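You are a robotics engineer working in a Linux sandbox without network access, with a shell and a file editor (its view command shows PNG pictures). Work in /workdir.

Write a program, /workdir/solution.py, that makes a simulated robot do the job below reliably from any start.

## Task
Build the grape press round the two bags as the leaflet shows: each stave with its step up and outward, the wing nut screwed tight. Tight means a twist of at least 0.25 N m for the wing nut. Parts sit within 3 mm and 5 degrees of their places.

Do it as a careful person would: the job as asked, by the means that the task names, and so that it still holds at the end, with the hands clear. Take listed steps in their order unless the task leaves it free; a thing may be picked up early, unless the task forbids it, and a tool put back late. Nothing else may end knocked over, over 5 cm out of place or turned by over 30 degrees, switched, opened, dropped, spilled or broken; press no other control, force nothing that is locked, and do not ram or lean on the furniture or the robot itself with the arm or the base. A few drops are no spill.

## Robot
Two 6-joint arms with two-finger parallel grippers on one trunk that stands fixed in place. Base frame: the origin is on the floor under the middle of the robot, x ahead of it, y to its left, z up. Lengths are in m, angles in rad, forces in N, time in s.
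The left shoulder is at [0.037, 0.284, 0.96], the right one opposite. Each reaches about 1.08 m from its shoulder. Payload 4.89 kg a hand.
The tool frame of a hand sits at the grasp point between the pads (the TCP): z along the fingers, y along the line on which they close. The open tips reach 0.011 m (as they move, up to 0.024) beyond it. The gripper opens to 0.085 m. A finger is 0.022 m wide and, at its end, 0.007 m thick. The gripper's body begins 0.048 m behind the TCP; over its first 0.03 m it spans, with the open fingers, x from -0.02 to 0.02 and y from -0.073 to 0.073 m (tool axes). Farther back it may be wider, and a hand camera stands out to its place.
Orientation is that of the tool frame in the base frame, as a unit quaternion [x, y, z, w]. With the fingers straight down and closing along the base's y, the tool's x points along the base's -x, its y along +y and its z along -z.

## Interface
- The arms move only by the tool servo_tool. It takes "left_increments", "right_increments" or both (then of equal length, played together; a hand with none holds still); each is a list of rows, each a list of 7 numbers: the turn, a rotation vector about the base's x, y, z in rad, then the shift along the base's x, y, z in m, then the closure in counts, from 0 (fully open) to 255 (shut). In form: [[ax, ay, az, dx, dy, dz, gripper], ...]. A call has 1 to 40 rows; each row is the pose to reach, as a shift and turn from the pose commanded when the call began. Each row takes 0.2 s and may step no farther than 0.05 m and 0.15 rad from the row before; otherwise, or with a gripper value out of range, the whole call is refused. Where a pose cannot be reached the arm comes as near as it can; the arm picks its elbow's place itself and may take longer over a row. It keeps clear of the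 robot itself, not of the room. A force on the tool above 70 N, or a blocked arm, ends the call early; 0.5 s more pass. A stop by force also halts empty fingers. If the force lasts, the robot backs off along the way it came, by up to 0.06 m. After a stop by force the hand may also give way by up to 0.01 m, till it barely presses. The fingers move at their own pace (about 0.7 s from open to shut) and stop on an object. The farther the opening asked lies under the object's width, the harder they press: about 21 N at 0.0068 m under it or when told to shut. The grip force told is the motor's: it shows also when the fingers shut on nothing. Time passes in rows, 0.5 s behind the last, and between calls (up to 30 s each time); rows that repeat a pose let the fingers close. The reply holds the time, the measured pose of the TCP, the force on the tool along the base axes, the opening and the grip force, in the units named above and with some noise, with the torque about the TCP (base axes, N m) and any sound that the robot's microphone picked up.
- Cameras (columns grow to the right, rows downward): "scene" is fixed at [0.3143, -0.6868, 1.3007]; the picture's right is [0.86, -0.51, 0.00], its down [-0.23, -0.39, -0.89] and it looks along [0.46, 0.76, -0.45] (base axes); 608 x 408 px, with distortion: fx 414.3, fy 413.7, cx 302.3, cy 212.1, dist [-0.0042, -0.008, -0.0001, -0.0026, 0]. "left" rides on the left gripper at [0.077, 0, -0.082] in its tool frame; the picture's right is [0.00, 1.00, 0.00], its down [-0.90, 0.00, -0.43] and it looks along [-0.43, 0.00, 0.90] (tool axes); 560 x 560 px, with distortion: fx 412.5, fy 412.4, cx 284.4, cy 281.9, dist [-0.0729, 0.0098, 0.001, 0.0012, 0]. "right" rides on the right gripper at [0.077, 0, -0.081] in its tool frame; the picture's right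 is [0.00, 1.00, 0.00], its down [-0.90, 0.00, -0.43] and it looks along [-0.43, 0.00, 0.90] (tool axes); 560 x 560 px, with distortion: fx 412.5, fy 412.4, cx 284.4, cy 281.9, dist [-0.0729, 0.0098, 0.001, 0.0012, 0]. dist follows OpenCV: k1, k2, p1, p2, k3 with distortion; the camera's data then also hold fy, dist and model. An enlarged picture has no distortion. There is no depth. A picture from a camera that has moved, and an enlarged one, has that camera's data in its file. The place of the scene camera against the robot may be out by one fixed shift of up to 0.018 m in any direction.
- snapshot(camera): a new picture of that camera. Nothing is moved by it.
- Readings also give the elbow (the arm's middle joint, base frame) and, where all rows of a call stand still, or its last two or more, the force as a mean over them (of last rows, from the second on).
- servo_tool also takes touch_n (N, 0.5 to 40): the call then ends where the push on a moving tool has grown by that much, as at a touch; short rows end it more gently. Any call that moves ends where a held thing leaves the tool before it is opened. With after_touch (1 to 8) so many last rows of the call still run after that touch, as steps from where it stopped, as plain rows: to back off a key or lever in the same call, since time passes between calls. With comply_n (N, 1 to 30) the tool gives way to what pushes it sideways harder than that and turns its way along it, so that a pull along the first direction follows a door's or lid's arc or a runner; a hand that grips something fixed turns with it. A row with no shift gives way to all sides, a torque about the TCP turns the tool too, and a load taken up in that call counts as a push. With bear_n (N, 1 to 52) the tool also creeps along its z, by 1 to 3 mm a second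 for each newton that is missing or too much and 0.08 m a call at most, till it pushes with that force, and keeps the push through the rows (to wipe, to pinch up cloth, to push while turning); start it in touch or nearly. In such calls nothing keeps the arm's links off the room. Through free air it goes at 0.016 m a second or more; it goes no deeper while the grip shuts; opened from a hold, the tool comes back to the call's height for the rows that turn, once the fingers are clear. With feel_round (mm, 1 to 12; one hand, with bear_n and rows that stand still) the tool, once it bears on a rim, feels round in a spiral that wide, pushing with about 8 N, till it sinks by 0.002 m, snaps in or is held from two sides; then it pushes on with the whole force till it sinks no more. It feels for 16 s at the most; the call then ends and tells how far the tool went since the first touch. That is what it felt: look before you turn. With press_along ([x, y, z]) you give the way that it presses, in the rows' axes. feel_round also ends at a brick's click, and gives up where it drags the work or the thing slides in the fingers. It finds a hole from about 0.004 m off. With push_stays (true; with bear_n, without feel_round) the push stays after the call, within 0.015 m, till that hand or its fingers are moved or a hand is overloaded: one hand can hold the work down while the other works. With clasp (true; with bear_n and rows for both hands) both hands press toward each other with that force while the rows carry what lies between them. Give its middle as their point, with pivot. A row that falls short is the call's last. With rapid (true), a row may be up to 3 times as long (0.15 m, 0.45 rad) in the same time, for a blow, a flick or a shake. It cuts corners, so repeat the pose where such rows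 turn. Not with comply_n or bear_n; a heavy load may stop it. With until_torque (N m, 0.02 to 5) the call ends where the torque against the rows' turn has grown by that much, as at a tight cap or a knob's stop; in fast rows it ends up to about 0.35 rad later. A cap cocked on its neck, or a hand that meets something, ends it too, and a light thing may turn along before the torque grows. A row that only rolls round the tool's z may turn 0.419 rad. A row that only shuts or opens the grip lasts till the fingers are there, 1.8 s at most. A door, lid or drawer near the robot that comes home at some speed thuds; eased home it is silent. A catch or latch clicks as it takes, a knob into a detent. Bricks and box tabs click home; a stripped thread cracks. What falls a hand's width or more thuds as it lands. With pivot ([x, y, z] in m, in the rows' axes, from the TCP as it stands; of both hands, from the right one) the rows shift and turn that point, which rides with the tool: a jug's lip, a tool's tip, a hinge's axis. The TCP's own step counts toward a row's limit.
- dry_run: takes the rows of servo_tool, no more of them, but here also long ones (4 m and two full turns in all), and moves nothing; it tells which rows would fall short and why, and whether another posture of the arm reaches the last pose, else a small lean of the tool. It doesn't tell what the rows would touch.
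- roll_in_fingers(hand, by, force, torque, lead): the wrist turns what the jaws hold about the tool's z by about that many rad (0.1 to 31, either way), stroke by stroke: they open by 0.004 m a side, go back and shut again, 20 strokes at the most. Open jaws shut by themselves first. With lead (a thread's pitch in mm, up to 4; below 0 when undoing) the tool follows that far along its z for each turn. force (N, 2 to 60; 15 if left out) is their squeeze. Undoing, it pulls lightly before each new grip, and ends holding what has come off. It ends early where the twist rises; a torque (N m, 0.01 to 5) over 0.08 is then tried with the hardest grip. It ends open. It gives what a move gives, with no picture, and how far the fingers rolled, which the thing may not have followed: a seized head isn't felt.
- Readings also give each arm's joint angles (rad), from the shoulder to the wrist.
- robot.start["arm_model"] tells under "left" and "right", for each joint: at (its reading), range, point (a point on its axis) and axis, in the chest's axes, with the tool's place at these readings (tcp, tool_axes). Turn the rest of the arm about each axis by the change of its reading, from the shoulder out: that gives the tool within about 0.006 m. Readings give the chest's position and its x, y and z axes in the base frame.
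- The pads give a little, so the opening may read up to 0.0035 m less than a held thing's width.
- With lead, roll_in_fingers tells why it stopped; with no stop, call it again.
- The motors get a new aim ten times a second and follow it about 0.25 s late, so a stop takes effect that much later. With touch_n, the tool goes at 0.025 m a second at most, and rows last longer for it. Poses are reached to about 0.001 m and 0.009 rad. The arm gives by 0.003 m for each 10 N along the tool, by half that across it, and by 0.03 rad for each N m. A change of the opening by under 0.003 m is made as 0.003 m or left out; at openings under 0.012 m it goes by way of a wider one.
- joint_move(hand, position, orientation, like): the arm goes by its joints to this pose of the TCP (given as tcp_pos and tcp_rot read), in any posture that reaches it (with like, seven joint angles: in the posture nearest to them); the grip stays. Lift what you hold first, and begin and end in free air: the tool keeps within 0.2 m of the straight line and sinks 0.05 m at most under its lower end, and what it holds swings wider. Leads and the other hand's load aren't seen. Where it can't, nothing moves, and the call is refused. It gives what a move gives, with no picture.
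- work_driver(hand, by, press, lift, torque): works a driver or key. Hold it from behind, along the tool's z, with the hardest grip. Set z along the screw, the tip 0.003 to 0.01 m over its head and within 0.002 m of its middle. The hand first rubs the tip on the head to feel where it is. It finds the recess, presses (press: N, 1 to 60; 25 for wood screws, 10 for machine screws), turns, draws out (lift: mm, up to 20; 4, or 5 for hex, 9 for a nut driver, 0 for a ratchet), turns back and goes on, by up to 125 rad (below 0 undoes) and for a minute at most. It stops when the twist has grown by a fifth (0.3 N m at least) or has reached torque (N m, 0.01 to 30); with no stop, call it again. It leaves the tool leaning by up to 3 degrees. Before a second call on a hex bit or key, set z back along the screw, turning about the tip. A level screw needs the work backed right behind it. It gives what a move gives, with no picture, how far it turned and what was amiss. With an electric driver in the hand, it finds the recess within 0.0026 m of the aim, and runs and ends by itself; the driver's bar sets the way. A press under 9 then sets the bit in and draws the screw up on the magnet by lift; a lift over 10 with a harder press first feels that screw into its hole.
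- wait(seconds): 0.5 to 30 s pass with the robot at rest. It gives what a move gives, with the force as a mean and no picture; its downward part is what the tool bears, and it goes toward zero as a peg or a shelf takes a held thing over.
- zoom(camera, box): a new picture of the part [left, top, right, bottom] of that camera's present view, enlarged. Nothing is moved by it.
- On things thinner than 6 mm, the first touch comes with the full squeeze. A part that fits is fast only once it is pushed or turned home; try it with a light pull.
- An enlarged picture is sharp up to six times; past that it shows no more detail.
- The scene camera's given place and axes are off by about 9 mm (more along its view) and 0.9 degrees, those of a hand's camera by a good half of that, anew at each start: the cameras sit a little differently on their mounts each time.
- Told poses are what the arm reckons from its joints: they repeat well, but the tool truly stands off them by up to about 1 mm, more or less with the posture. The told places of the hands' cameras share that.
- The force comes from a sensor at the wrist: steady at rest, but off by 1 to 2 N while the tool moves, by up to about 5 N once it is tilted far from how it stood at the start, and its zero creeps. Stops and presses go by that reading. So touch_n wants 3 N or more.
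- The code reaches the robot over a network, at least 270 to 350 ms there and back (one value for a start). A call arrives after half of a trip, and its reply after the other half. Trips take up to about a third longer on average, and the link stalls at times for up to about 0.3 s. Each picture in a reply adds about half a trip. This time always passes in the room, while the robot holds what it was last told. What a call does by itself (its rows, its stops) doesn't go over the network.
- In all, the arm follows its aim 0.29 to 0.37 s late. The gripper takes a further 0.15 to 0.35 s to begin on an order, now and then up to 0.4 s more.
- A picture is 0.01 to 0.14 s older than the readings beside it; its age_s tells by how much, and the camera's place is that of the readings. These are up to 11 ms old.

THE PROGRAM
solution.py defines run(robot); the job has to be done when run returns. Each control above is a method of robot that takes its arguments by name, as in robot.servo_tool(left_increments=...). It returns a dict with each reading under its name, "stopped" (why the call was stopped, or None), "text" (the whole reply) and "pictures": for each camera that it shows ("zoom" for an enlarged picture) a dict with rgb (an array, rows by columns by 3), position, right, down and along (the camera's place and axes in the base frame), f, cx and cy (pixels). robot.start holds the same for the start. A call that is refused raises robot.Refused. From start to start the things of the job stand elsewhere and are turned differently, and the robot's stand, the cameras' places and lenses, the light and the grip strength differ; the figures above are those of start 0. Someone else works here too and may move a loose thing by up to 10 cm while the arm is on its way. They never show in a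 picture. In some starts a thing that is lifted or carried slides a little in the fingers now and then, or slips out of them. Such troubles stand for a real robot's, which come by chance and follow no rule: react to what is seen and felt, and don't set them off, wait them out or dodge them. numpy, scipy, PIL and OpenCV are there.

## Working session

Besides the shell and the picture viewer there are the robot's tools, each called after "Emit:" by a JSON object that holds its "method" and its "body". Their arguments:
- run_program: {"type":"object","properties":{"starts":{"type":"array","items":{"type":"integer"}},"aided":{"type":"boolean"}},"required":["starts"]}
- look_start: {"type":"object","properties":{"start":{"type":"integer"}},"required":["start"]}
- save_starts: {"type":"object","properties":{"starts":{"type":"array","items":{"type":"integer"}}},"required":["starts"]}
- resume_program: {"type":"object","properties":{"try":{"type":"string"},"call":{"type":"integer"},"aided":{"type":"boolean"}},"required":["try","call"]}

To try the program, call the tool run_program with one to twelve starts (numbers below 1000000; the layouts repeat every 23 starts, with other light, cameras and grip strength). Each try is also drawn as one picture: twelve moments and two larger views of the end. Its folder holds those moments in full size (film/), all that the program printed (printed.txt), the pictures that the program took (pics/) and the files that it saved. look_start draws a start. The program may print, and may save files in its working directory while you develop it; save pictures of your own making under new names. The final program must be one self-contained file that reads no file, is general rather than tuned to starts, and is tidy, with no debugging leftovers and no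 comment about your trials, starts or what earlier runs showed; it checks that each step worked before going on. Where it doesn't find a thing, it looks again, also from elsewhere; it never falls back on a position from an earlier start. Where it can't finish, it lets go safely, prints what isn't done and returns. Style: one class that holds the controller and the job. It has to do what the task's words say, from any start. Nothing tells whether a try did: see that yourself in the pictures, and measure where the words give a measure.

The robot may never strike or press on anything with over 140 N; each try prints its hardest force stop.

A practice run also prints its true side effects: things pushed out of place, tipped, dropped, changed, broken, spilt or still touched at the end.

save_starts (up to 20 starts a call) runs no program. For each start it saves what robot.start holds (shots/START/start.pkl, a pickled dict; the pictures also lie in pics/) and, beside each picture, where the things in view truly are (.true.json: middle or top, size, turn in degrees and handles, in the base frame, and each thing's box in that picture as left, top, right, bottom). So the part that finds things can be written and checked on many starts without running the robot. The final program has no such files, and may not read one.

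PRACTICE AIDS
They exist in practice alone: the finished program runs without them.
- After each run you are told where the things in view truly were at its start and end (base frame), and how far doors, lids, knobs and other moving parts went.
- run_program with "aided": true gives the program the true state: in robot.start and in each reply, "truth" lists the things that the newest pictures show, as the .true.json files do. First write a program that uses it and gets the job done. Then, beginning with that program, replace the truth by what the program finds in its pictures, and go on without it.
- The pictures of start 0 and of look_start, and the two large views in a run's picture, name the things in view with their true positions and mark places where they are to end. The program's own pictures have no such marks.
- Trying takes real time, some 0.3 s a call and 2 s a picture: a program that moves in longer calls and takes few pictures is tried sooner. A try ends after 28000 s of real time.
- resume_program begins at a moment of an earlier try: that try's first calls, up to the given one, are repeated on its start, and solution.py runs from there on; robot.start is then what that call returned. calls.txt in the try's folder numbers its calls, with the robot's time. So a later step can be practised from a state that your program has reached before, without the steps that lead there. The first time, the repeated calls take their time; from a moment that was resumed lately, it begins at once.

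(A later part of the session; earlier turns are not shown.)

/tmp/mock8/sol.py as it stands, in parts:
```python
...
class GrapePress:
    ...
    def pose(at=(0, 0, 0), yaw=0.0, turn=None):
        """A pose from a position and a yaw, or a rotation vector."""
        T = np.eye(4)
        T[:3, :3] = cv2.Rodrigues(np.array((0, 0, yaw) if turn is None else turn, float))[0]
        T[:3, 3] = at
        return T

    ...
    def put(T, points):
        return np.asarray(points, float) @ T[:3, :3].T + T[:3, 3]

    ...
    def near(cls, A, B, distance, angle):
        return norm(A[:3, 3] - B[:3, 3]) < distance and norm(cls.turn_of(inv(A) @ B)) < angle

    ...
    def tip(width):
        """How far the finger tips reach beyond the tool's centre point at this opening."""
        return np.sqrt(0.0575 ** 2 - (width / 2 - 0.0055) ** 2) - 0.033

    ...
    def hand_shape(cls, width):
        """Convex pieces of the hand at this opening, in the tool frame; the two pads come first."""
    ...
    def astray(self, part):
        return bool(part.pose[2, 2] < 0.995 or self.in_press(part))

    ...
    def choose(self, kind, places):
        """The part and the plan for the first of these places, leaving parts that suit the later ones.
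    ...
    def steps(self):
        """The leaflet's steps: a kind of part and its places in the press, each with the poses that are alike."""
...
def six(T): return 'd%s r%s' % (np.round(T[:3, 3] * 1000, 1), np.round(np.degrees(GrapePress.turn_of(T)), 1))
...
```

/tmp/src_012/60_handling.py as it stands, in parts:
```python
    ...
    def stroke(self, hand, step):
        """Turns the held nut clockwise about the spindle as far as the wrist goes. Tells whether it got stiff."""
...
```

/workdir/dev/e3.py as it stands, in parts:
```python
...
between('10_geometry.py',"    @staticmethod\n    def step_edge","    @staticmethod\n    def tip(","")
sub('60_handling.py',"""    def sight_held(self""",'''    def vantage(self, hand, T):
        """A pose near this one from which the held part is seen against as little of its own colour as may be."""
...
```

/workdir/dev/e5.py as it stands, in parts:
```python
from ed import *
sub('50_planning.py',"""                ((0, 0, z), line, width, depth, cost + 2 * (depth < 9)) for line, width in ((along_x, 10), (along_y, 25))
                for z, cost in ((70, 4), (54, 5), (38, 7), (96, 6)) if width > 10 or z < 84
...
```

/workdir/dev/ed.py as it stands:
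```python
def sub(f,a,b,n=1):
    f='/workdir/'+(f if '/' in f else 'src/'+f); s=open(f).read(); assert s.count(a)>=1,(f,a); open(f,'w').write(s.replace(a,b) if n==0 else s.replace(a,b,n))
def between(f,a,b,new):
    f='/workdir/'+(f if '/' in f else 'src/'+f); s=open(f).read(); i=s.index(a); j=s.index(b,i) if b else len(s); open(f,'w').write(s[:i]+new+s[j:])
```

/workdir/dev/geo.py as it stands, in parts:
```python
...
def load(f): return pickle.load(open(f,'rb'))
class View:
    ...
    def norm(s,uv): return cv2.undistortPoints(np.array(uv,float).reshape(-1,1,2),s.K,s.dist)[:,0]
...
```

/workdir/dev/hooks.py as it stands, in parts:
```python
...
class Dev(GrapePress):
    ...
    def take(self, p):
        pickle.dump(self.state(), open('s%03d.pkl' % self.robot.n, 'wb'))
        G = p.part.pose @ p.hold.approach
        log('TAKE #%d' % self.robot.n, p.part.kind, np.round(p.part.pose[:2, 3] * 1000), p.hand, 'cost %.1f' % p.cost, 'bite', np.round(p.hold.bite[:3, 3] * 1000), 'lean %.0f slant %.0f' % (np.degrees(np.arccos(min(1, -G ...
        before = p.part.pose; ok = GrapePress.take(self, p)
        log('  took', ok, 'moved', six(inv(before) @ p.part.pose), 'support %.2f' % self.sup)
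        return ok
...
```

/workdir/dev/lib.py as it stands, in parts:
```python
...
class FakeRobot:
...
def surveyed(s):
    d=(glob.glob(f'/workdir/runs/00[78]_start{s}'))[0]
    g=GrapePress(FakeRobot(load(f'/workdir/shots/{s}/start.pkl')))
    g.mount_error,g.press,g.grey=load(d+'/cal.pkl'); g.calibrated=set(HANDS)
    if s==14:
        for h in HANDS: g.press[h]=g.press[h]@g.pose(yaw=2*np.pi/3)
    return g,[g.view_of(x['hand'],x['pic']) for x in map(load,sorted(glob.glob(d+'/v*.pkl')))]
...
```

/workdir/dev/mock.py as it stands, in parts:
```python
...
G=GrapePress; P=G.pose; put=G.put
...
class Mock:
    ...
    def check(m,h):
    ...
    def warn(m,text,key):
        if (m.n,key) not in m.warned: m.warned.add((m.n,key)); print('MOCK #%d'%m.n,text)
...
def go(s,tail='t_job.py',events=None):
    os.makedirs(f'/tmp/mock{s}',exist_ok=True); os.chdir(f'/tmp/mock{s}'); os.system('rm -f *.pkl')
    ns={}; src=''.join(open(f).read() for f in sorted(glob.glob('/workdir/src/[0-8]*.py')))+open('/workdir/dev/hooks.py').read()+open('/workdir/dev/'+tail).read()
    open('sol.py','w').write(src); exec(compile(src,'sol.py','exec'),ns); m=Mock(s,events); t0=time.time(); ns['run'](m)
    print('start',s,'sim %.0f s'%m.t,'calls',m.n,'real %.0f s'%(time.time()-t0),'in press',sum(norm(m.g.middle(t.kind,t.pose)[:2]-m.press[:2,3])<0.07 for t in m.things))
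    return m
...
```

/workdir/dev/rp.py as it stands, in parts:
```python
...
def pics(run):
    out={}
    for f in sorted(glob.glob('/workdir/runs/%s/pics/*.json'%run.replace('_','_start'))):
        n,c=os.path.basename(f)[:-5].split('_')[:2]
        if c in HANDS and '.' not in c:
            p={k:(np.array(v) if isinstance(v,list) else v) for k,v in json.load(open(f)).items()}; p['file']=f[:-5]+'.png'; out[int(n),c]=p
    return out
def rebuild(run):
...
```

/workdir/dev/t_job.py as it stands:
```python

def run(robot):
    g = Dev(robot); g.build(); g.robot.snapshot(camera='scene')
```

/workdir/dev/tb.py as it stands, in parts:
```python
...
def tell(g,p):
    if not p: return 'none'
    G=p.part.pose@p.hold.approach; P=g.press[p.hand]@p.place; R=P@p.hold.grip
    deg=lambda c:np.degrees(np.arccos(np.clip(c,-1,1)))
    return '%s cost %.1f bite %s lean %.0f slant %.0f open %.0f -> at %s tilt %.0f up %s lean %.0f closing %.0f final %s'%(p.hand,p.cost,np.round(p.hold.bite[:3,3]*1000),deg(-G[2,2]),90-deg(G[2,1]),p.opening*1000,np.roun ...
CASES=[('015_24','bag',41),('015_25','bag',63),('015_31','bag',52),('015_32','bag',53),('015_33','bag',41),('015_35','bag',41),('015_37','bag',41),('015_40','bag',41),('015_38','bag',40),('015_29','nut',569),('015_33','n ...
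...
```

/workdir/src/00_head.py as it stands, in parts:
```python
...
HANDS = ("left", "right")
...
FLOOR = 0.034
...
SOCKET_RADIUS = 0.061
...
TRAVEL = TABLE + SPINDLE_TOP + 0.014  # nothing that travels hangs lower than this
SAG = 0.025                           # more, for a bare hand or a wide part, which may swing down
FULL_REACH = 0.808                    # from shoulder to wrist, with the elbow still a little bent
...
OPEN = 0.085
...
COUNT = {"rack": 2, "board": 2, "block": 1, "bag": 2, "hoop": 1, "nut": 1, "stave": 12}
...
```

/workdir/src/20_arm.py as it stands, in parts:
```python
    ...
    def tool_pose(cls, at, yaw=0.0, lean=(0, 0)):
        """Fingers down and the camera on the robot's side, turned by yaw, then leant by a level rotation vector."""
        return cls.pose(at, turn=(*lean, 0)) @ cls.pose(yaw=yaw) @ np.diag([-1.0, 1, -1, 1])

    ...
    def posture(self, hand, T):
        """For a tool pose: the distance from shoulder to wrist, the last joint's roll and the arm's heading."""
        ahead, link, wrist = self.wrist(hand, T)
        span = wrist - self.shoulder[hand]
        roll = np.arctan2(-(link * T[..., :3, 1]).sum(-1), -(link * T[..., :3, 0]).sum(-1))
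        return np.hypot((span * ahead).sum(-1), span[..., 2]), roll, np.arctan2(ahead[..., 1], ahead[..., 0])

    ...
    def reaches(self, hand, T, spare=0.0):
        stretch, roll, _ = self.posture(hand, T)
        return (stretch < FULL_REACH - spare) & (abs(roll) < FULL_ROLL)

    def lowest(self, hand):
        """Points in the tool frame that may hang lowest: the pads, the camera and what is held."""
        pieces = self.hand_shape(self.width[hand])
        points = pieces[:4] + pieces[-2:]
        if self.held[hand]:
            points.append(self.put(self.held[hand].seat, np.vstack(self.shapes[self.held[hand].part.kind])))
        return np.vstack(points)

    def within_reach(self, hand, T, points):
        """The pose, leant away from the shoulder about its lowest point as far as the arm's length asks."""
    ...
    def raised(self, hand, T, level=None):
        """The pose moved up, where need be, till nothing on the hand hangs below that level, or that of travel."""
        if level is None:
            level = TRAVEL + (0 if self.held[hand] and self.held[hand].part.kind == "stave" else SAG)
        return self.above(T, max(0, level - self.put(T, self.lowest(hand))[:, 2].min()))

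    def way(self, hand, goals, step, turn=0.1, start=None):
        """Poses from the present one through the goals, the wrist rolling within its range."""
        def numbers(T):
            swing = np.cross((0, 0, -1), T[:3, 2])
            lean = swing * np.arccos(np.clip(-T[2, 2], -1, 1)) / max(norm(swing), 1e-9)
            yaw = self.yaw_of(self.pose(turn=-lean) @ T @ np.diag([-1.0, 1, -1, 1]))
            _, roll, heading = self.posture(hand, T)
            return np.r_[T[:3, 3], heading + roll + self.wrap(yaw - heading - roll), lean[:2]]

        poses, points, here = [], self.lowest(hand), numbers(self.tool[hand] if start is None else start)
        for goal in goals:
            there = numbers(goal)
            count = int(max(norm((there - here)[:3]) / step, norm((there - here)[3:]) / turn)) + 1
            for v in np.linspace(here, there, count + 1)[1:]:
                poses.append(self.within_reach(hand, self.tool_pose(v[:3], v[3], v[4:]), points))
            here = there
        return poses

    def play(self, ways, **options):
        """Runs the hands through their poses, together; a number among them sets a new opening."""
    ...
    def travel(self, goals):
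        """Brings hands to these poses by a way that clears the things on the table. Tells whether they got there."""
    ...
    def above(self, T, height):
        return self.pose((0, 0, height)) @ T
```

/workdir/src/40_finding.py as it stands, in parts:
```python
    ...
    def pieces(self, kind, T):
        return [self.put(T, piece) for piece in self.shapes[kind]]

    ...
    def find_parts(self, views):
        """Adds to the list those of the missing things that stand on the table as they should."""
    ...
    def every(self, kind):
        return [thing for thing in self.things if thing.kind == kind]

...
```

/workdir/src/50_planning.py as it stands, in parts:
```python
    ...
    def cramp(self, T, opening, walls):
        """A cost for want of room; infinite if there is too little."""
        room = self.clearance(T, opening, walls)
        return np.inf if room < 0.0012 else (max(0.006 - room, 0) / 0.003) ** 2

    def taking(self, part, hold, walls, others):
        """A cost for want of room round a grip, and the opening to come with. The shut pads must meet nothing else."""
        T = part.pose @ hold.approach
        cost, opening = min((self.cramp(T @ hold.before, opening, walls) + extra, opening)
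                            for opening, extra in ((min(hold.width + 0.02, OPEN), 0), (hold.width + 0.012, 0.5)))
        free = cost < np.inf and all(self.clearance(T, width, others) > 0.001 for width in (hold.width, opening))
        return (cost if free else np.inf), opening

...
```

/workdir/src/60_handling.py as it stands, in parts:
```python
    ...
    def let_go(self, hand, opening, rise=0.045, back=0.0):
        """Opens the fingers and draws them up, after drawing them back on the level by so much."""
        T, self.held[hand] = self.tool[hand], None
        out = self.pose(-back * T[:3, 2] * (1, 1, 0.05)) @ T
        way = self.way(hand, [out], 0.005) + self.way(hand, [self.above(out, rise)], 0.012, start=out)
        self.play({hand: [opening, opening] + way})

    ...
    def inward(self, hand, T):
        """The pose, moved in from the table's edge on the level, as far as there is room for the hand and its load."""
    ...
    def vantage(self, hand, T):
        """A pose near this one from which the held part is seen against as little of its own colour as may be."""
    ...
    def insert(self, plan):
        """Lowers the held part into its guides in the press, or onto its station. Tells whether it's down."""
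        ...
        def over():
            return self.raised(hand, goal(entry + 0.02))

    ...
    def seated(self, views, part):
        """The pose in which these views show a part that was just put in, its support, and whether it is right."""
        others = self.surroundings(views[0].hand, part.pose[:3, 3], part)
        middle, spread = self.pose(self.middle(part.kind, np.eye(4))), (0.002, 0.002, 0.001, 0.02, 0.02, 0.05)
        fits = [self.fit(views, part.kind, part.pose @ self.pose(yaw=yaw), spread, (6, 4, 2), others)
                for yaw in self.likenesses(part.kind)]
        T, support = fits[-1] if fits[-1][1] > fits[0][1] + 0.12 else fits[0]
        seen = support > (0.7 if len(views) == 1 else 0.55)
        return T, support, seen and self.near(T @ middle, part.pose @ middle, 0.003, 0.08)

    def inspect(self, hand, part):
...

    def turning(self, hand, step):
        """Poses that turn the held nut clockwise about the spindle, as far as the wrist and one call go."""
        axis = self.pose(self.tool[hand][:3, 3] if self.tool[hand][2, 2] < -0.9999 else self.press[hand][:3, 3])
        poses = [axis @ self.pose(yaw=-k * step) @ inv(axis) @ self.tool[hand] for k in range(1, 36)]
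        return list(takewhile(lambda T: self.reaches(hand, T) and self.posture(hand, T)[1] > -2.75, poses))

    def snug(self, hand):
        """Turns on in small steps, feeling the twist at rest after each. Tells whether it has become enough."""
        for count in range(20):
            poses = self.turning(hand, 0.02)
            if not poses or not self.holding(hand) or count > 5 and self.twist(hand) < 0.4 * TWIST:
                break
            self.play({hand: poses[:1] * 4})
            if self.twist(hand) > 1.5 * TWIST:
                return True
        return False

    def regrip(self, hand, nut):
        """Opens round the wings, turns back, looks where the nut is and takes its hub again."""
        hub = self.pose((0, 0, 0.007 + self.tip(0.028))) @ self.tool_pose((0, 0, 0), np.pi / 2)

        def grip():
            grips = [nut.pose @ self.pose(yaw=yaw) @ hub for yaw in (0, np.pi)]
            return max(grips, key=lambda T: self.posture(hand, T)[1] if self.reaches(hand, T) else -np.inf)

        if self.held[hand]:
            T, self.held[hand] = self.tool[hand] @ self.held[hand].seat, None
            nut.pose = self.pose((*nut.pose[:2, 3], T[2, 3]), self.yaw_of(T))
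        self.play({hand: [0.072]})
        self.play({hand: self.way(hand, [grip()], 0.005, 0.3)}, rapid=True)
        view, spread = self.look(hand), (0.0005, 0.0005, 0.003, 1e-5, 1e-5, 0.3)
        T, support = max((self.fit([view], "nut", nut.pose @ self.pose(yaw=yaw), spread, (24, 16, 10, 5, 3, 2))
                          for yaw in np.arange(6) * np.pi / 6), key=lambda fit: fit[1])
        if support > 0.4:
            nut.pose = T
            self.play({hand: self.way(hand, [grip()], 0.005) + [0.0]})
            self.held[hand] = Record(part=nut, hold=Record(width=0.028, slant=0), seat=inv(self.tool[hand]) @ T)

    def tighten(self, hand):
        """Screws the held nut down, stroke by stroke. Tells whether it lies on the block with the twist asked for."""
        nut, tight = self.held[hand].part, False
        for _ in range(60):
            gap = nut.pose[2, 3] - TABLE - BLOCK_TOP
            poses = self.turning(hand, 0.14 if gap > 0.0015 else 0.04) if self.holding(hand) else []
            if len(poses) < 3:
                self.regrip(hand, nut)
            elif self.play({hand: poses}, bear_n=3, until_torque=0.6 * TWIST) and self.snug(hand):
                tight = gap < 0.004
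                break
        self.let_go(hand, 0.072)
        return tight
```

View /workdir/dev/v.png

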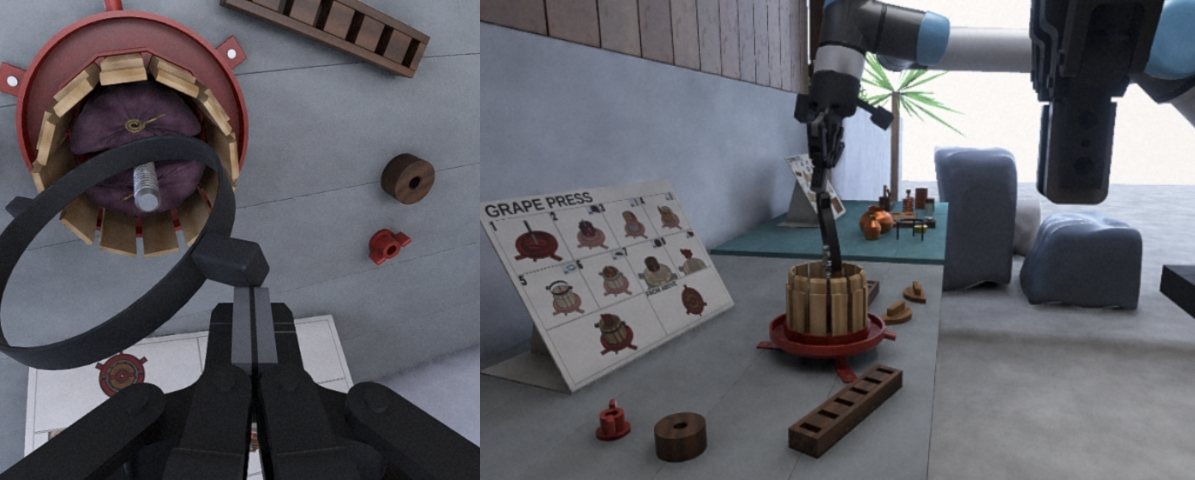

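```bash
cd /workdir/dev; cat > /tmp/h.py <<'E'
from rp import *
g,view=rebuild('022_21'); P=pics('022_21'); keys=list(P)
vs=[view(k) for k in keys[2:6]]; g.held=dict.fromkeys(HANDS); g.find_parts(vs); print({k:len(g.every(k)) for k in COUNT})
pickle.dump(dict(err=g.mount_error, press=g.press, grey=g.grey, things=g.things, held=g.held, opening=g.opening, calibrated=g.calibrated, mount=g.mount, shoulder=g.shoulder),open('/workdir/dev/s21.pkl','wb'))
pr=g.press['left']; print(six(pr))
g.things=[t for t in g.things if t.kind not in('bag','stave')]+[Record(kind='bag',pose=pr@g.pose((0,0,FLOOR),y),placed=True) for y in (0,np.pi)]+[Record(kind='stave',pose=pr@g.pose(yaw=(k-3)*np.pi/6)@g.pose((SOCKET_RADIUS,0,FLOOR)),placed=True) for k in range(12)]
p=g.choose('hoop',[g.steps()[2][1][0]]); G=p.part.pose@p.hold.approach
print(p.hand,p.cost,p.hold.bite[:3,3],'lean',np.degrees(np.arccos(-G[2,2])),'slant',p.hold.slant,six(p.place),p.final, 'tcp in hoop',p.hold.grip[:3,3], p.hold.grip[:3,2])
del g.go,g.look
h=p.hand; g.tool[h]=G; g.width[h]=0.0116; g.held[h]=Record(part=p.part,hold=p.hold,seat=inv(p.hold.grip))
lifted=g.above(G,0.03); end=g.above(g.inward(h,lifted),SAG); print('G',G[:3,3],'end',end[:3,3]); g.tool[h]=end
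goal=g.vantage(h,g.raised(h,g.above(g.press[h]@p.place@p.hold.grip,0.044)))
def play(ways,**o):
    for T in ways[h]:
        H=T@g.held[h].seat; print(np.round(T[:3,3]*1000),'lean %.0f'%np.degrees(np.arccos(-T[2,2])),'hoop',np.round(H[:3,3]*1000),'tilt %.0f'%np.degrees(np.arccos(min(1,H[2,2]))),'low %.0f'%(g.put(T,g.lowest(h))[:,2].min()*1000))
g.play=play; g.travel({h:goal})
E
export OMP_NUM_THREADS=1 PYTHONPATH=.:$PYTHONPATH; python3 /tmp/h.py; cd ..; for d in runs/021_start*; do awk '/^TAKE/{k=$3} k=="hoop" && (/^TAKE|held/)' $d/log.txt | sed -e 's/ \+/ /g' -e 's/cost [0-9.]* //' -e 's/ to d.*//' -e 's/origin.*support//' | tr '\n' ' ' | cut -c1-200; echo; done
```

```text
{'rack': 2, 'board': 2, 'block': 1, 'bag': 2, 'hoop': 1, 'nut': 1, 'stave': 12}
d[839.8 -50.4 740. ] r[ 0.   0.  -0.2]
right 5.22805549474685 [-0.     0.08   0.009] lean 18.000000000000007 slant 0 d[  0.   0. 118.] r[  0.   0. 180.] True tcp in hoop [-0.      0.0862  0.0282] [-0.     -0.309  -0.9511]
G [0.8551 0.1256 0.7682] end [0.8551 0.1256 0.8232]
[855. 125. 863.] lean 19 hoop [940. 111. 836.] tilt 1 low 835
[854. 125. 904.] lean 20 hoop [940. 111. 879.] tilt 3 low 875
[853. 125. 945.] lean 22 hoop [940. 111. 922.] tilt 5 low 917
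[853. 124. 986.] lean 24 hoop [940. 111. 966.] tilt 7 low 958
[853. 124. 986.] lean 24 hoop [940. 111. 966.] tilt 7 low 958
[852. 108. 986.] lean 21 hoop [932.  75. 959.] tilt 9 low 948
[851.  92. 988.] lean 18 hoop [919.  42. 953.] tilt 14 low 937
[851.  76. 989.] lean 15 hoop [902.  14. 946.] tilt 18 low 926
[852.  60. 988.] lean 13 hoop [883.  -9. 938.] tilt 21 low 912
[851.  43. 988.] lean 13 hoop [861. -27. 931.] tilt 25 low 898
[850.  27. 988.] lean 12 hoop [839. -38. 926.] tilt 27 low 887
[849.  11. 988.] lean 12 hoop [819. -44. 922.] tilt 29 low 880
[848.  -6. 988.] lean 12 hoop [801. -45. 921.] tilt 30 low 877
[847. -22. 988.] lean 12 hoop [788. -43. 922.] tilt 29 low 880
[847. -39. 988.] lean 12 hoop [781. -38. 926.] tilt 27 low 887
[846. -55. 988.] lean 13 hoop [779. -33. 931.] tilt 25 low 898
[845. -72. 988.] lean 13 hoop [782. -29. 938.] tilt 21 low 912
[844. -88. 988.] lean 14 hoop [792. -28. 945.] tilt 17 low 926
[ 843. -105.  988.] lean 16 hoop [805. -31. 952.] tilt 12 low 938
[ 842. -121.  988.] lean 17 hoop [823. -38. 957.] tilt 6 low 950
[ 841. -137.  988.] lean 18 hoop [841. -51. 960.] tilt 0 low 960
[ 841. -137.  988.] lean 18 hoop [841. -51. 960.] tilt 0 low 960
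TAKE #203 hoop [907. 526.] left bite [ 0. 80. 9.] lean 0 slant -0  held v211 d[ 1.5 -0. -3.2] r[-0.3 -2. 0.2]  0.92 

TAKE #199 hoop [1012. 386.] left bite [-0. 80. 9.] lean 7 slant -7  held v207 d[ 2.1 0.3 -3.7] r[-0.3 -2.6 0.2]  0.95 

TAKE #377 hoop [929. 440.] left bite [ 0. 80. 9.] lean 0 slant -0  held v385 d[ 0.7 -0. -3.2] r[ 0.1 -2.1 -0.2]  0.97 

TAKE #254 hoop [966. 491.] left bite [ 0. -83. 9.] lean 18 slant -0  held v262 d[-0.3 -0.2 0.3] r[-0.1 -6.5 -0.4]  0.83 

TAKE #196 hoop [1063. 399.] left bite [ 0. 80. 9.] lean 10 slant 0  held v204 d[ 0.3 -0.1 -0.6] r[ 0.1 -0.6 0. ]  0.87 

TAKE #197 hoop [847. 425.] left bite [ 0. 80. 9.] lean 0 slant 0  held v205 d[ 0.5 -0. -2.4] r[-0.2 -2.1 -0.1]  0.97 

TAKE #322 hoop [939. 106.] left bite [ 0. 80. 9.] lean 7 slant -0  held v330 d[ 1.5 0. -1.2] r[ 0.3 -1. 0.2]  0.94 

TAKE #194 hoop [1025. 274.] left bite [ 0. 80. 9.] lean 7 slant 0  held v203 d[-0.7 0.4 -1.5] r[ 0.1 -0.9 0.2]  0.95 

TAKE #251 hoop [945. 371.] left bite [ 0. 80. 9.] lean 0 slant -0  held v259 d[ 0.7 0.3 -3.2] r[-0. -2.5 0.3]  0.97 

TAKE #197 hoop [919. 448.] left bite [ 0. 80. 9.] lean 0 slant -0  held v205 d[ 0.2 0.1 -0.7] r[ 0.1 -1.1 0.2]  0.97 

TAKE #198 hoop [951. 364.] left bite [ 0. 80. 9.] lean 0 slant -0  held v206 d[ 1.2 0.5 -2.9] r[ 0.1 -2. 0.4]  0.97 

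TAKE #217 hoop [1015. 415.] left bite [ 0. 80. 9.] lean 4 slant -0  held v225 d[-0.5 0.2 1.4] r[ 0.1 -0.3 -0.4]  0.98 
```

```bash
cd /workdir/dev; cat mock.py; ls ../shots | tr '\n' ' '
```

```text
# A stand-in robot without physics, for finding code errors and collisions offline.
from lib import *
import lib,copy,time
G=GrapePress; P=G.pose; put=G.put
RGB={'press':(150,55,45),'nut':(150,55,45),'bag':(120,75,105),'hoop':(30,30,30),'stave':(190,145,85),'board':(170,115,60),'block':(110,75,50),'rack':(95,65,42),'hand':(25,25,25)}
class Refused(Exception): pass
class Mock:
    Refused=Refused
    def __init__(m,s,events=None):
        g,vs=surveyed(s); g.find_parts(vs[2:6]); m.g=g; m.t=0; m.n=0; m.events=events or (lambda m,h:None); m.warned=set()
        m.press=g.press['left']; m.things=[Record(kind=t.kind,pose=t.pose) for t in g.things]
        st=load(f'/workdir/shots/{s}/start.pkl'); m.pic={h:{k:v for k,v in st['pictures'][h].items() if k!='rgb'} for h in HANDS}
        m.tool={h:P(st[h+'_tcp_pos'],turn=Rotation.from_quat(st[h+'_tcp_rot']).as_rotvec()) for h in HANDS}
        m.w={h:0.085 for h in HANDS}; m.held={h:None for h in HANDS}; m.tq={h:0 for h in HANDS}; m.rng=np.random.default_rng(s)
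        m.start=dict(st); m.start.update(m.reply(None)); m.start['pictures']={h:m.render(h) for h in HANDS}; m.cloud={}
    def reply(m,stop):
        r=dict(time_s=m.t,stopped=stop,text=stop or '')
        for h in HANDS:
            r.update({h+'_tcp_pos':list(m.tool[h][:3,3]),h+'_tcp_rot':list(Rotation.from_matrix(m.tool[h][:3,:3]).as_quat()),h+'_width':m.w[h],h+'_wrist_force':[0,0,0],h+'_wrist_torque':[0,0,m.tq[h]],h+'_grip_force':0})
        return r
    def all(m,but=None):
        out=[('press',p) for p in m.g.pieces('press',m.press)]
        return out+[(t.kind,p) for t in m.things if t is not but for p in m.g.pieces(t.kind,t.pose)]
    def render(m,h):
        C=m.tool[h]@m.g.mount[h]; pic=dict(m.pic[h]); pic.update(position=list(C[:3,3]),right=list(C[:3,0]),down=list(C[:3,1]),along=list(C[:3,2]),dist=[0]*5)
        f=np.array([pic['f'],pic.get('fy',pic['f'])]); c=np.array([pic['cx'],pic['cy']])
        u,v=np.meshgrid(np.arange(560),np.arange(560)); D=(np.dstack([(u-c[0])/f[0],(v-c[1])/f[1],np.ones((560,560))])@C[:3,:3].T).astype(np.float32)
        im=np.full((560,560,3),125,np.float32); Z=np.full((560,560),9,np.float32); eye=C[:3,3]
        items=m.all()+[('hand',put(m.tool[h],p)) for p in G.hand_shape(m.w[h])[:8]]
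        R=inv(m.press); rim,tan=G.socket_rims()
        items+=[('stave',put(t.pose,p)) for t in m.things if t.kind=='bag' for p in m.g.shapes['tie']]
        for kind,p in items:
            L=(p-eye)@C[:3,:3]
            if L[:,2].min()<0.005: continue
            px=L[:,:2]/L[:,2:]*f+c; a=np.clip(px.min(0).astype(int),0,560); b=np.clip(px.max(0).astype(int)+2,0,560)
            if (b<=a).any(): continue
            E=np.unique(np.round(ConvexHull(p).equations,6),axis=0); S=np.s_[a[1]:b[1],a[0]:b[0]]
            sl=D[S]@E[:,:3].T.astype(np.float32); t=(-(E[:,3]+E[:,:3]@eye)).astype(np.float32)/np.where(sl==0,1e-9,sl)
            en=np.where(sl<0,t,-1); k=en.argmax(-1); t0=en.max(-1); hit=(t0<np.where(sl>0,t,9).min(-1))&(t0<Z[S])&(t0>0)
            col=np.array(RGB[kind])*(0.72+0.28*E[k[hit],:3]@[0.3,0.25,0.92])[:,None]
            if kind=='press':
                q=put(R,eye+D[S][hit]*t0[hit][:,None]); an=(np.arctan2(q[:,1],q[:,0])+np.pi/12)%(np.pi/6)-np.pi/12; r=np.hypot(q[:,0],q[:,1])*np.cos(an)
                col[(r<0.0526)&(q[:,2]<0.054)]*=0.75; col[(r<0.0075)&(q[:,2]>0.1)]=170
            Z[S][hit]=t0[hit]; im[S][hit]=col
        pic['rgb']=np.clip(cv2.GaussianBlur(im,(0,0),0.8)+m.rng.normal(0,1.5,im.shape),0,255).astype(np.uint8); return pic
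    def snapshot(m,camera):
        m.n+=1; m.t+=0.4; r=m.reply(None); r['pictures']={camera:m.render(camera)} if camera in HANDS else {}; return r
    def wait(m,seconds): m.n+=1; m.t+=seconds; return m.reply(None)
    def floor(m,t):
        c=m.g.middle(t.kind,t.pose); r=norm(c[:2]-m.press[:2,3])
        if r<0.07 and t.pose[2,2]>0.9: return dict(bag=FLOOR,stave=FLOOR,hoop=STEP_TOP,board=BAG_TOP,block=BATTEN_TOP,nut=getattr(t,'z',THREAD_TOP))[t.kind]
        if t.kind=='stave' and any(norm(s[:2,3]-c[:2])<0.005 for k in m.things if k.kind=='rack' for s in m.g.slots(k)): return RACK_FLOOR
        return 0
    def gap(m,t): return np.vstack(m.g.pieces(t.kind,t.pose))[:,2].min()-TABLE-m.floor(t)
    def grip(m,h,o):
        if o>m.w[h]+1e-4:
            if m.held[h]:
                t=m.held[h][0]; d=m.gap(t); t.pose=P((0,0,-d))@t.pose
                if d>0.004: print('MOCK let go of',t.kind,'%.0f mm up'%(d*1000))
            m.held[h]=None; m.w[h]=o; m.tq[h]=0
        elif not m.held[h] and o<m.w[h]:
            z=G.tip(m.w[h]); best=None
            for t in m.things:
                if t.kind=='rack' or norm(m.g.middle(t.kind,t.pose)-m.tool[h][:3,3])>0.12: continue
                if t.kind not in m.cloud: m.cloud[t.kind]=np.vstack([G.surface(p,0.002) for p in m.g.shapes[t.kind]])
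                q=put(inv(m.tool[h])@t.pose,m.cloud[t.kind]); q=q[(abs(q[:,0])<0.011)&(q[:,2]<z)&(q[:,2]>z-0.038)&(abs(q[:,1])<m.w[h]/2)]
                if len(q)>5 and (best is None or len(q)>len(best[1])): best=(t,q)
            if best and np.ptp(best[1][:,1])>o:
                t,q=best; m.w[h]=np.ptp(q[:,1])
                if not hasattr(t,'z'): t.pose=m.tool[h]@P((0,-(q[:,1].max()+q[:,1].min())/2,0))@inv(m.tool[h])@t.pose
                m.held[h]=(t,inv(m.tool[h])@t.pose)
            else: m.w[h]=o
    def check(m,h):
        T=m.tool[h]; st,ro,_=m.g.posture(h,T)
        if st>FULL_REACH+0.012 or abs(ro)>2.99: m.warn('reach %s %.3f %.2f'%(h,st,ro),'reach')
        if T[2,3]>1.08: return
        key=round(m.w[h],3)
        if key not in m.cloud: m.cloud[key]=np.vstack([G.surface(p,0.005 if p[:,2].max()>-0.08 else 0.02) for p in G.hand_shape(key)])
        t=m.held[h] and m.held[h][0]; sets=[('hand',put(T,m.cloud[key]))]
        if t: sets.append((t.kind,put(t.pose,m.cloud[t.kind][::7])))
        for name,q in sets:
            if q[:,2].min()<TABLE-0.0025: m.warn(name+' in table','table')
            q=q[q[:,2]<TABLE+0.21]
            for kind,p in m.all(t) if len(q) else []:
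                if name!='hand' and (kind=='rack' and name=='stave' or kind=='press' and norm(m.g.middle(t.kind,t.pose)[:2]-m.press[:2,3])<0.07): continue
                z=q[(q>p.min(0)).all(1)&(q<p.max(0)).all(1)]
                if len(z):
                    E=ConvexHull(p).equations; d=(z@E[:,:3].T+E[:,3]).max(1).min()
                    if d<-0.0012: m.warn('%s hits %s %.1f mm'%(name,kind,-d*1000),name+kind)
    def warn(m,text,key):
        if (m.n,key) not in m.warned: m.warned.add((m.n,key)); print('MOCK #%d'%m.n,text)
    def servo_tool(m,left_increments=None,right_increments=None,touch_n=None,rapid=False,bear_n=None,until_torque=None,**k):
        m.n+=1; m.t+=0.9; rows={h:np.array(r,float) for h,r in (('left',left_increments),('right',right_increments)) if r is not None}
        assert rows and len({len(r) for r in rows.values()})==1 and all(1<=len(r)<=40 for r in rows.values())
        assert until_torque is None or 0.02<=until_torque<=5
        for r in rows.values():
            d=np.diff(np.vstack([np.zeros(7),r]),axis=0)
            assert norm(d[:,:3],axis=1).max()<=(0.45 if rapid else 0.15) and norm(d[:,3:6],axis=1).max()<=(0.15 if rapid else 0.05) and 0<=r[:,6].min() and r[:,6].max()<=255
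        S={h:m.tool[h].copy() for h in rows}; sink=0
        for i in range(len(next(iter(rows.values())))):
            dt=0.2
            for h,r in rows.items():
                T=P(turn=r[i,:3])@S[h]; T[:3,3]=S[h][:3,3]+r[i,3:6]-(0,0,sink); old=m.tool[h]; m.tool[h]=T
                if touch_n: dt=max(dt,norm((T-old)[:3,3])/0.025)
                w=m.w[h]; m.grip(h,0.085*(1-r[i,6]/255)); dt+=0.7*(abs(w-m.w[h])>0.002 and np.allclose(T,old))
                if m.held[h]:
                    t,seat=m.held[h]; yaw=G.yaw_of(T@seat@inv(t.pose)); t.pose=T@seat
                    if t.kind=='nut' and bear_n:
                        dz=-yaw/2/np.pi*0.002; t.z=getattr(t,'z',THREAD_TOP)-dz; sink+=dz
                        if t.z<BLOCK_TOP: m.tq[h]=0.5; m.t+=dt; return m.reply('stopped in row %d: the torque has grown'%i)
                    elif m.gap(t)<-1e-4 and T[2,3]<old[2,3]:
                        up=P((0,0,-m.gap(t))); t.pose=up@t.pose; m.tool[h]=up@T
                        if not touch_n: m.warn('unguarded touch','touch')
                        return m.reply('stopped in row %d: the force on the tool changed by as much as was asked'%i)
                out=m.events(m,h)
                if out: return m.reply(out)
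                if not np.allclose(T,old): m.check(h)
            m.t+=dt
        return m.reply(None)
def go(s,tail='t_job.py',events=None):
    os.makedirs(f'/tmp/mock{s}',exist_ok=True); os.chdir(f'/tmp/mock{s}'); os.system('rm -f *.pkl')
    ns={}; src=''.join(open(f).read() for f in sorted(glob.glob('/workdir/src/[0-8]*.py')))+open('/workdir/dev/hooks.py').read()+open('/workdir/dev/'+tail).read()
    open('sol.py','w').write(src); exec(compile(src,'sol.py','exec'),ns); m=Mock(s,events); t0=time.time(); ns['run'](m)
    print('start',s,'sim %.0f s'%m.t,'calls',m.n,'real %.0f s'%(time.time()-t0),'in press',sum(norm(m.g.middle(t.kind,t.pose)[:2]-m.press[:2,3])<0.07 for t in m.things))
    return m
if __name__=='__main__':
    for s in sys.argv[1:]: go(int(s))
0 1 10 11 12 13 14 15 16 17 18 19 2 3 4 5 6 7 8 9 
```

Emit:
{"method": "save_starts", "body": {"starts": [20,21,22]}}

```text
shots/20: start.pkl, pics/000_scene.true.json, pics/000_right.true.json, pics/000_left.true.json
shots/21: start.pkl, pics/000_scene.true.json, pics/000_right.true.json, pics/000_left.true.json
shots/22: start.pkl, pics/000_scene.true.json, pics/000_right.true.json, pics/000_left.true.json
```

```bash
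cd /workdir/dev; cat > /tmp/e.py <<'E'
from ed import *
sub('dev/mock.py',"""        g,vs=surveyed(s); g.find_parts(vs[2:6]); m.g=g;""","""        if isinstance(s,str):
            import rp; run,*shift=s.split(':'); s=int(run.split('_')[1])%23
            g,view=rp.rebuild(run); g.find_parts([view(k) for k in list(rp.pics(run))[2:6]]); assert len(g.things)==21,len(g.things)
            S=P((*map(float,shift),0)) if shift else np.eye(4); g.press={h:S@T for h,T in g.press.items()}
            for t in g.things: t.pose=S@t.pose
            st=load(f'/workdir/shots/{s}/start.pkl'); g.mount=G(FakeRobot(st)).mount
        else: g,vs=surveyed(s); g.find_parts(vs[2:6])
        m.g=g;""")
sub('dev/mock.py',"    for s in sys.argv[1:]: go(int(s))","    for s in sys.argv[1:]: go(int(s) if s.isdigit() else s,os.environ.get('TAIL','t_job.py'))")
E
python3 - <<'E'
import sys; sys.path.insert(0,'/workdir/dev'); exec(open('/tmp/e.py').read())
E
export OMP_NUM_THREADS=1; timeout 550 python3 mock.py 022_21 2>&1 | cut -c1-150 | tail -n 14
```

```text
Not done: tightening the wing nut
start 022_21 sim 873 s calls 464 real 102 s in press 19
```

```bash
cd /workdir/dev; cat > /tmp/e.py <<'E'
from ed import *
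sub('dev/mock.py',"""                if not np.allclose(T,old): m.check(h)
""","""                if not np.allclose(T,old): m.check(h)
                if rapid and norm((T-old)[:2,3])>0.012:
                    low=min([put(T,np.vstack(G.hand_shape(m.w[h])))[:,2].min()]+([np.vstack(m.g.pieces(m.held[h][0].kind,m.held[h][0].pose))[:,2].min()] if m.held[h] else []))
                    if low<TRAVEL-0.003: m.warn('dip to %.0f with %s'%(low*1000,m.held[h] and m.held[h][0].kind),'dip%d'%(low*50))
""")
sub('20_arm.py','''        """Poses from the present one through the goals, the wrist rolling within its range."""
''','''        """Poses from the present one through the goals. The wrist rolls within its range, and between two
        goals nothing on the hand hangs lower than it does at one of them."""
''')
between('20_arm.py','''        poses, points, here = [], self.lowest(hand), numbers(''','''        return poses

    def play''','''        def foot(T):
            return self.put(T, points)[:, 2].min()

        poses, points, start = [], self.lowest(hand), self.tool[hand] if start is None else start
        for goal in goals:
            here, there, floor = numbers(start), numbers(goal), min(foot(start), foot(goal))
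            count = int(max(norm((there - here)[:3]) / step, norm((there - here)[3:]) / turn)) + 1
            for v in np.linspace(here, there, count + 1)[1:]:
                T = self.tool_pose(v[:3], v[3], v[4:])
                poses.append(self.within_reach(hand, self.above(T, max(0, floor - foot(T))), points))
            start = goal
''')
sub('50_planning.py','''        cost, opening = min((self.cramp(T @ hold.before, opening, walls) + extra, opening)
                            for opening, extra in ((min(hold.width + 0.02, OPEN), 0), (hold.width + 0.012, 0.5)))
''','''        openings = [(min(hold.width + 0.02, OPEN), 0), (hold.width + 0.012, 0.5)]
        openings += [(hold.width + 0.007, 3)] * self.astray(part)
        cost, opening = min((self.cramp(T @ hold.before, opening, walls) + extra, opening)
                            for opening, extra in openings)
''')
sub('60_handling.py','''        return T, support, seen and self.near(T @ middle, part.pose @ middle, 0.003, 0.08)
''','''        centred = norm(((T - part.pose) @ middle)[:2, 3]) < 0.0025
        return T, support, seen and centred and self.near(T @ middle, part.pose @ middle, 0.003, 0.08)
''')
between('60_handling.py','    def turning(self, hand, step):','    def snug(','''    def turning(self, hand, T, step):
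        """Poses from this one that turn the nut clockwise about the spindle, as far as the arm and one call go."""
        axis = self.pose(T[:3, 3] if T[2, 2] < -0.9999 else self.press[hand][:3, 3])
        poses = [axis @ self.pose(yaw=-k * step) @ inv(axis) @ T for k in range(1, 36)]
        return list(takewhile(lambda G: self.reaches(hand, G) and self.posture(hand, G)[1] > -2.75, poses))

    def hub_grip(self, hand, nut):
        """The grip on the nut's hub that gives the longest stroke. It leans only where the arm is too short."""
        def grip(yaw, lean):
            tool = self.tool_pose((0, 0, self.tip(0.028) - 0.01 + 0.011 * abs(lean)), np.pi / 2)
            return nut.pose @ self.pose((0, 0, 0.017), yaw) @ self.pose(turn=(lean, 0, 0)) @ tool

        grips = [grip(yaw, 0) for yaw in (0, np.pi)]
        if self.posture(hand, grips[0])[0] > FULL_REACH - 0.002:
            grips = [grip(yaw + askew, lean) for askew in (0, 0.4, -0.4) for yaw in (0, np.pi) for lean in (0.3, -0.3)]
        return max(grips, key=lambda T: len(self.turning(hand, T, 0.2)) if self.reaches(hand, T) else -1)

    def turner(self, hand, nut):
        """The hand to turn the nut. Where the one that brought it is stretched too far, a nearer one takes over."""
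        stretch = {side: self.posture(side, self.tool_pose(nut.pose[:3, 3] + (0, 0, 0.03)))[0] for side in HANDS}
        other = HANDS[hand == "left"]
        if stretch[hand] < max(FULL_REACH - 0.005, stretch[other] + 0.005):
            return hand
        self.let_go(hand, 0.072)
        nut.pose = self.press[other] @ inv(self.press[hand]) @ nut.pose
        self.opening[other] = 0.072
        self.go(other, self.above(self.hub_grip(other, nut), 0.04))
        return other

''')
sub('60_handling.py','poses = self.turning(hand, 0.02)','poses = self.turning(hand, self.tool[hand], 0.02)')
sub('60_handling.py','''        hub = self.pose((0, 0, 0.007 + self.tip(0.028))) @ self.tool_pose((0, 0, 0), np.pi / 2)

        def grip():
            grips = [nut.pose @ self.pose(yaw=yaw) @ hub for yaw in (0, np.pi)]
            return max(grips, key=lambda T: self.posture(hand, T)[1] if self.reaches(hand, T) else -np.inf)

''','')
sub('60_handling.py','[grip()]','[self.hub_grip(hand, nut)]',0)
sub('60_handling.py','''        nut, tight = self.held[hand].part, False
''','''        nut, tight = self.held[hand].part, False
        hand = self.turner(hand, nut)
''')
sub('60_handling.py','self.turning(hand, 0.14 if gap > 0.0015 else 0.04)','self.turning(hand, self.tool[hand], 0.14 if gap > 0.0015 else 0.04)')
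E
python3 - <<'E'
import sys; sys.path.insert(0,'/workdir/dev'); exec(open('/tmp/e.py').read())
E
export OMP_NUM_THREADS=1; awk 'length>120{print FILENAME":"FNR": "length}' ../src/*.py
(timeout 550 python3 mock.py 022_21 022_21:0:0.05 > /tmp/ma.txt 2>&1 & timeout 550 python3 mock.py 022_21:0.05:0.1 4 > /tmp/mb.txt 2>&1; wait); cut -c1-150 /tmp/ma.txt | tail -n 20; cut -c1-150 /tmp/mb.txt | tail -n 30
```

```text
The press is built and the wing nut is tight.
start 022_21 sim 749 s calls 314 real 84 s in press 19
The press is built and the wing nut is tight.
start 022_21:0:0.05 sim 759 s calls 324 real 86 s in press 19
```

```bash
cd /workdir; cat /tmp/mb.txt | cut -c1-150 | tail; pgrep -fa mock.py; diff -r src keep/src_022 | grep -c '^[<>]'; sed -n '/the wing nut$/,/the job$/p' src/60_handling.py
```

```text
70
    # ------------------------------------------------------------------ the wing nut

    def twist(self, hand):
        """The torque with which the nut resists being screwed down."""
        return self.reading[hand + "_wrist_torque"][2]

    def turning(self, hand, T, step):
        """Poses from this one that turn the nut clockwise about the spindle, as far as the arm and one call go."""
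        axis = self.pose(T[:3, 3] if T[2, 2] < -0.9999 else self.press[hand][:3, 3])
        poses = [axis @ self.pose(yaw=-k * step) @ inv(axis) @ T for k in range(1, 36)]
        return list(takewhile(lambda G: self.reaches(hand, G) and self.posture(hand, G)[1] > -2.75, poses))

    def hub_grip(self, hand, nut):
        """The grip on the nut's hub that gives the longest stroke. It leans only where the arm is too short."""
        def grip(yaw, lean):
            tool = self.tool_pose((0, 0, self.tip(0.028) - 0.01 + 0.011 * abs(lean)), np.pi / 2)
            return nut.pose @ self.pose((0, 0, 0.017), yaw) @ self.pose(turn=(lean, 0, 0)) @ tool

        grips = [grip(yaw, 0) for yaw in (0, np.pi)]
        if self.posture(hand, grips[0])[0] > FULL_REACH - 0.002:
            grips = [grip(yaw + askew, lean) for askew in (0, 0.4, -0.4) for yaw in (0, np.pi) for lean in (0.3, -0.3)]
        return max(grips, key=lambda T: len(self.turning(hand, T, 0.2)) if self.reaches(hand, T) else -1)

    def turner(self, hand, nut):
        """The hand to turn the nut. Where the one that brought it is stretched too far, a nearer one takes over."""
        stretch = {side: self.posture(side, self.tool_pose(nut.pose[:3, 3] + (0, 0, 0.03)))[0] for side in HANDS}
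        other = HANDS[hand == "left"]
        if stretch[hand] < max(FULL_REACH - 0.005, stretch[other] + 0.005):
            return hand
        self.let_go(hand, 0.072)
        nut.pose = self.press[other] @ inv(self.press[hand]) @ nut.pose
        self.opening[other] = 0.072
        self.go(other, self.above(self.hub_grip(other, nut), 0.04))
        return other

    def snug(self, hand):
        """Turns on in small steps, feeling the twist at rest after each. Tells whether it has become enough."""
        for count in range(20):
            poses = self.turning(hand, self.tool[hand], 0.02)
            if not poses or not self.holding(hand) or count > 5 and self.twist(hand) < 0.4 * TWIST:
                break
            self.play({hand: poses[:1] * 4})
            if self.twist(hand) > 1.5 * TWIST:
                return True
        return False

    def regrip(self, hand, nut):
        """Opens round the wings, turns back, looks where the nut is and takes its hub again."""
        if self.held[hand]:
            T, self.held[hand] = self.tool[hand] @ self.held[hand].seat, None
            nut.pose = self.pose((*nut.pose[:2, 3], T[2, 3]), self.yaw_of(T))
        self.play({hand: [0.072]})
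        self.play({hand: self.way(hand, [self.hub_grip(hand, nut)], 0.005, 0.3)}, rapid=True)
        view, spread = self.look(hand), (0.0005, 0.0005, 0.003, 1e-5, 1e-5, 0.3)
        T, support = max((self.fit([view], "nut", nut.pose @ self.pose(yaw=yaw), spread, (24, 16, 10, 5, 3, 2))
                          for yaw in np.arange(6) * np.pi / 6), key=lambda fit: fit[1])
        if support > 0.4:
            nut.pose = T
            self.play({hand: self.way(hand, [self.hub_grip(hand, nut)], 0.005) + [0.0]})
            self.held[hand] = Record(part=nut, hold=Record(width=0.028, slant=0), seat=inv(self.tool[hand]) @ T)

    def tighten(self, hand):
        """Screws the held nut down, stroke by stroke. Tells whether it lies on the block with the twist asked for."""
        nut, tight = self.held[hand].part, False
        hand = self.turner(hand, nut)
        for _ in range(60):
            gap = nut.pose[2, 3] - TABLE - BLOCK_TOP
            poses = self.turning(hand, self.tool[hand], 0.14 if gap > 0.0015 else 0.04) if self.holding(hand) else []
            if len(poses) < 3:
                self.regrip(hand, nut)
            elif self.play({hand: poses}, bear_n=3, until_torque=0.6 * TWIST) and self.snug(hand):
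                tight = gap < 0.004
                break
        self.let_go(hand, 0.072)
        return tight
```

```bash
cd /workdir/dev; grep -E "^TAKE|^NOTE|^FOUND|TIGHT|took False" "/tmp/mock022_21:0.05:0.1/log.txt" | sed -e 's/ \+/ /g' -e 's/{.*}//' -e 's/ to d.*//' | cut -c1-100 | tail -n 22
```

```text
FOUND #22  kept 0000000
TAKE #22 bag [1012. -254.] right cost 12.8 bite [30. 0. 48.] lean 14 slant 0
TAKE #34 bag [723. -62.] left cost 8.0 bite [29. 24. 40.] lean 14 slant 0
TAKE #48 bag [978. -37.] right cost 13.8 bite [29. 0. 40.] lean 23 slant -0
TAKE #60 bag [698. -62.] left cost 7.2 bite [ 29. -24. 48.] lean 7 slant 0
TAKE #74 stave [ 885. -114.] right cost 2.5 bite [-2. 0. 94.] lean 14 slant -0
TAKE #87 stave [ 883. -150.] right cost 4.0 bite [-2. 0. 94.] lean 14 slant -0
FOUND #106  kept 22121112
FOUND #114  kept 22121112
```

```bash
cd /workdir/dev; cat > /tmp/e.py <<'E'
from ed import *
sub('60_handling.py','''        self.go(other, self.above(self.hub_grip(other, nut), 0.04))
        return other
''','''        return other if self.go(other, self.above(self.hub_grip(other, nut), 0.04)) else None
''')
sub('60_handling.py','''        """The hand to turn the nut. Where the one that brought it is stretched too far, a nearer one takes over."""''',
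'''        """The hand to turn the nut, or None. If the one that brought it is stretched too far, the other takes over."""''')
sub('60_handling.py','''        hand = self.turner(hand, nut)
''','''        hand = self.turner(hand, nut)
        if not hand:
            return False
''')
E
python3 - <<'E'
import sys; sys.path.insert(0,'/workdir/dev'); exec(open('/tmp/e.py').read())
E
awk 'length>120{print FILENAME":"FNR": "length}' ../src/*.py
for d in 022_21 022_21:0:0.05; do sed -n '/^TAKE.* nut/,$p' "/tmp/mock$d/log.txt" | grep -E "^TAKE|^  nut|TIGHT" | sed -e 's/ \+/ /g' -e 's/ to d.*//' | cut -c1-80 | tr '\n' '|' | cut -c1-900; echo; done
export OMP_NUM_THREADS=1
(for s in 022_21:0:0.15 022_21:0:-0.05 4 8; do timeout 200 python3 -u mock.py $s; done > /tmp/ma.txt 2>&1 & for s in 022_21:0:0.1 022_20 022_22 022_129; do timeout 200 python3 -u mock.py $s; done > /tmp/mb.txt 2>&1; wait); cut -c1-150 /tmp/ma.txt | tail -n 20; cut -c1-150 /tmp/mb.txt | tail -n 30
```

```text
TAKE #244 nut [1042. 245.] left cost 6.6 bite [ 0. 0. 17.] lean 34 slant -0| nut 0.30 d[ 0.1 -0. 170. ] r[ 0. -0. 60.1] roll 2.33| nut 0.28 d[ 0.1 0. 168.5] r[ -0. -0. 139.4] roll 0.57| nut 0.33 d[ 0.1 0.1 167.4] r[ -0. 0. -45.1] roll 0.49| nut 0.32 d[ 0.1 0.1 166.5] r[ 0. -0. 130.4] roll 0.41| nut 0.29 d[ 0.1 0.1 165.5] r[ -0. 0. -46.] roll 0.48| nut 0.31 d[ 0.1 0.1 164.4] r[ 0. -0. 129.4] roll 0.40| nut 0.32 d[ 0.1 0.2 163.4] r[ -0. 0. -47.] roll 0.46| nut 0.30 d[ 0.2 0.2 162.5] r[ -0. -0. 136.5] roll 0.52| nut 0.28 d[ 0.2 0.2 161.4] r[ -0. 0. -47.9] roll 0.44| nut 0.29 d[ 0.3 0.3 160.5] r[ 0. -0. 131.] roll 0.42|TIGHT True [0.5]|

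TAKE #245 nut [1042. 296.] left cost 6.5 bite [ 0. 0. 17.] lean 34 slant -0| nut 0.49 d[ 0. -0.1 169.6] r[ -0. -0. -20.1] roll 1.23| nut 1.00 d[ -0. 0.1 168.7] r[ 0. -0. -0.7] roll 2.25| nut 0.57 d[ 0.1 0.1 168.5] r[ -0. -0. -48.7] roll 1.12| nut 0.48 d[ 0.1 -0. 167.5] r[ 0. 0. 159.] roll 1.21| nut 0.22 d[ -0. 0.1 166.7] r[ 0. -0. -1.6] roll 2.23| nut 0.51 d[ 0.1 0.1 166.5] r[ 0. -0. -49.7] roll 1.10| nut 0.28 d[ -0. -0.1 165.6] r[ 0. -0. 157.9] roll 1.52| nut 0.32 d[ 0. -0.1 164.2] r[ -0. -0. -82.7] roll 0.47| nut 0.33 d[ 0.1 -0.2 163.3] r[ 0. -0. 100.7] roll 0.53| nut 0.33 d[ 0.1 -0.2 162.2] r[ -0. -0. -83.6] roll 0.45| nut 0.31 d[ 0.2 -0.3 161.2] r[ 0. 0. 99.8] roll 0.51| nut 0.31 d[ 0.2 -0.3 160.2] r[ -0. -0. -85.7] roll 0.41|TIGHT True [0.5]|

The press is built and the wing nut is tight.
start 022_21:0:0.15 sim 837 s calls 349 real 100 s in press 19
The press is built and the wing nut is tight.
start 022_21:0:-0.05 sim 761 s calls 317 real 90 s in press 19
The press is built and the wing nut is tight.
start 4 sim 822 s calls 349 real 99 s in press 19
The press is built and the wing nut is tight.
start 8 sim 825 s calls 339 real 88 s in press 19
The press is built and the wing nut is tight.
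start 022_21:0:0.1 sim 748 s calls 320 real 82 s in press 19
The press is built and the wing nut is tight.
start 022_20 sim 782 s calls 322 real 99 s in press 19
The press is built and the wing nut is tight.
start 022_22 sim 810 s calls 337 real 93 s in press 19
The press is built and the wing nut is tight.
start 022_129 sim 786 s calls 325 real 98 s in press 19
```

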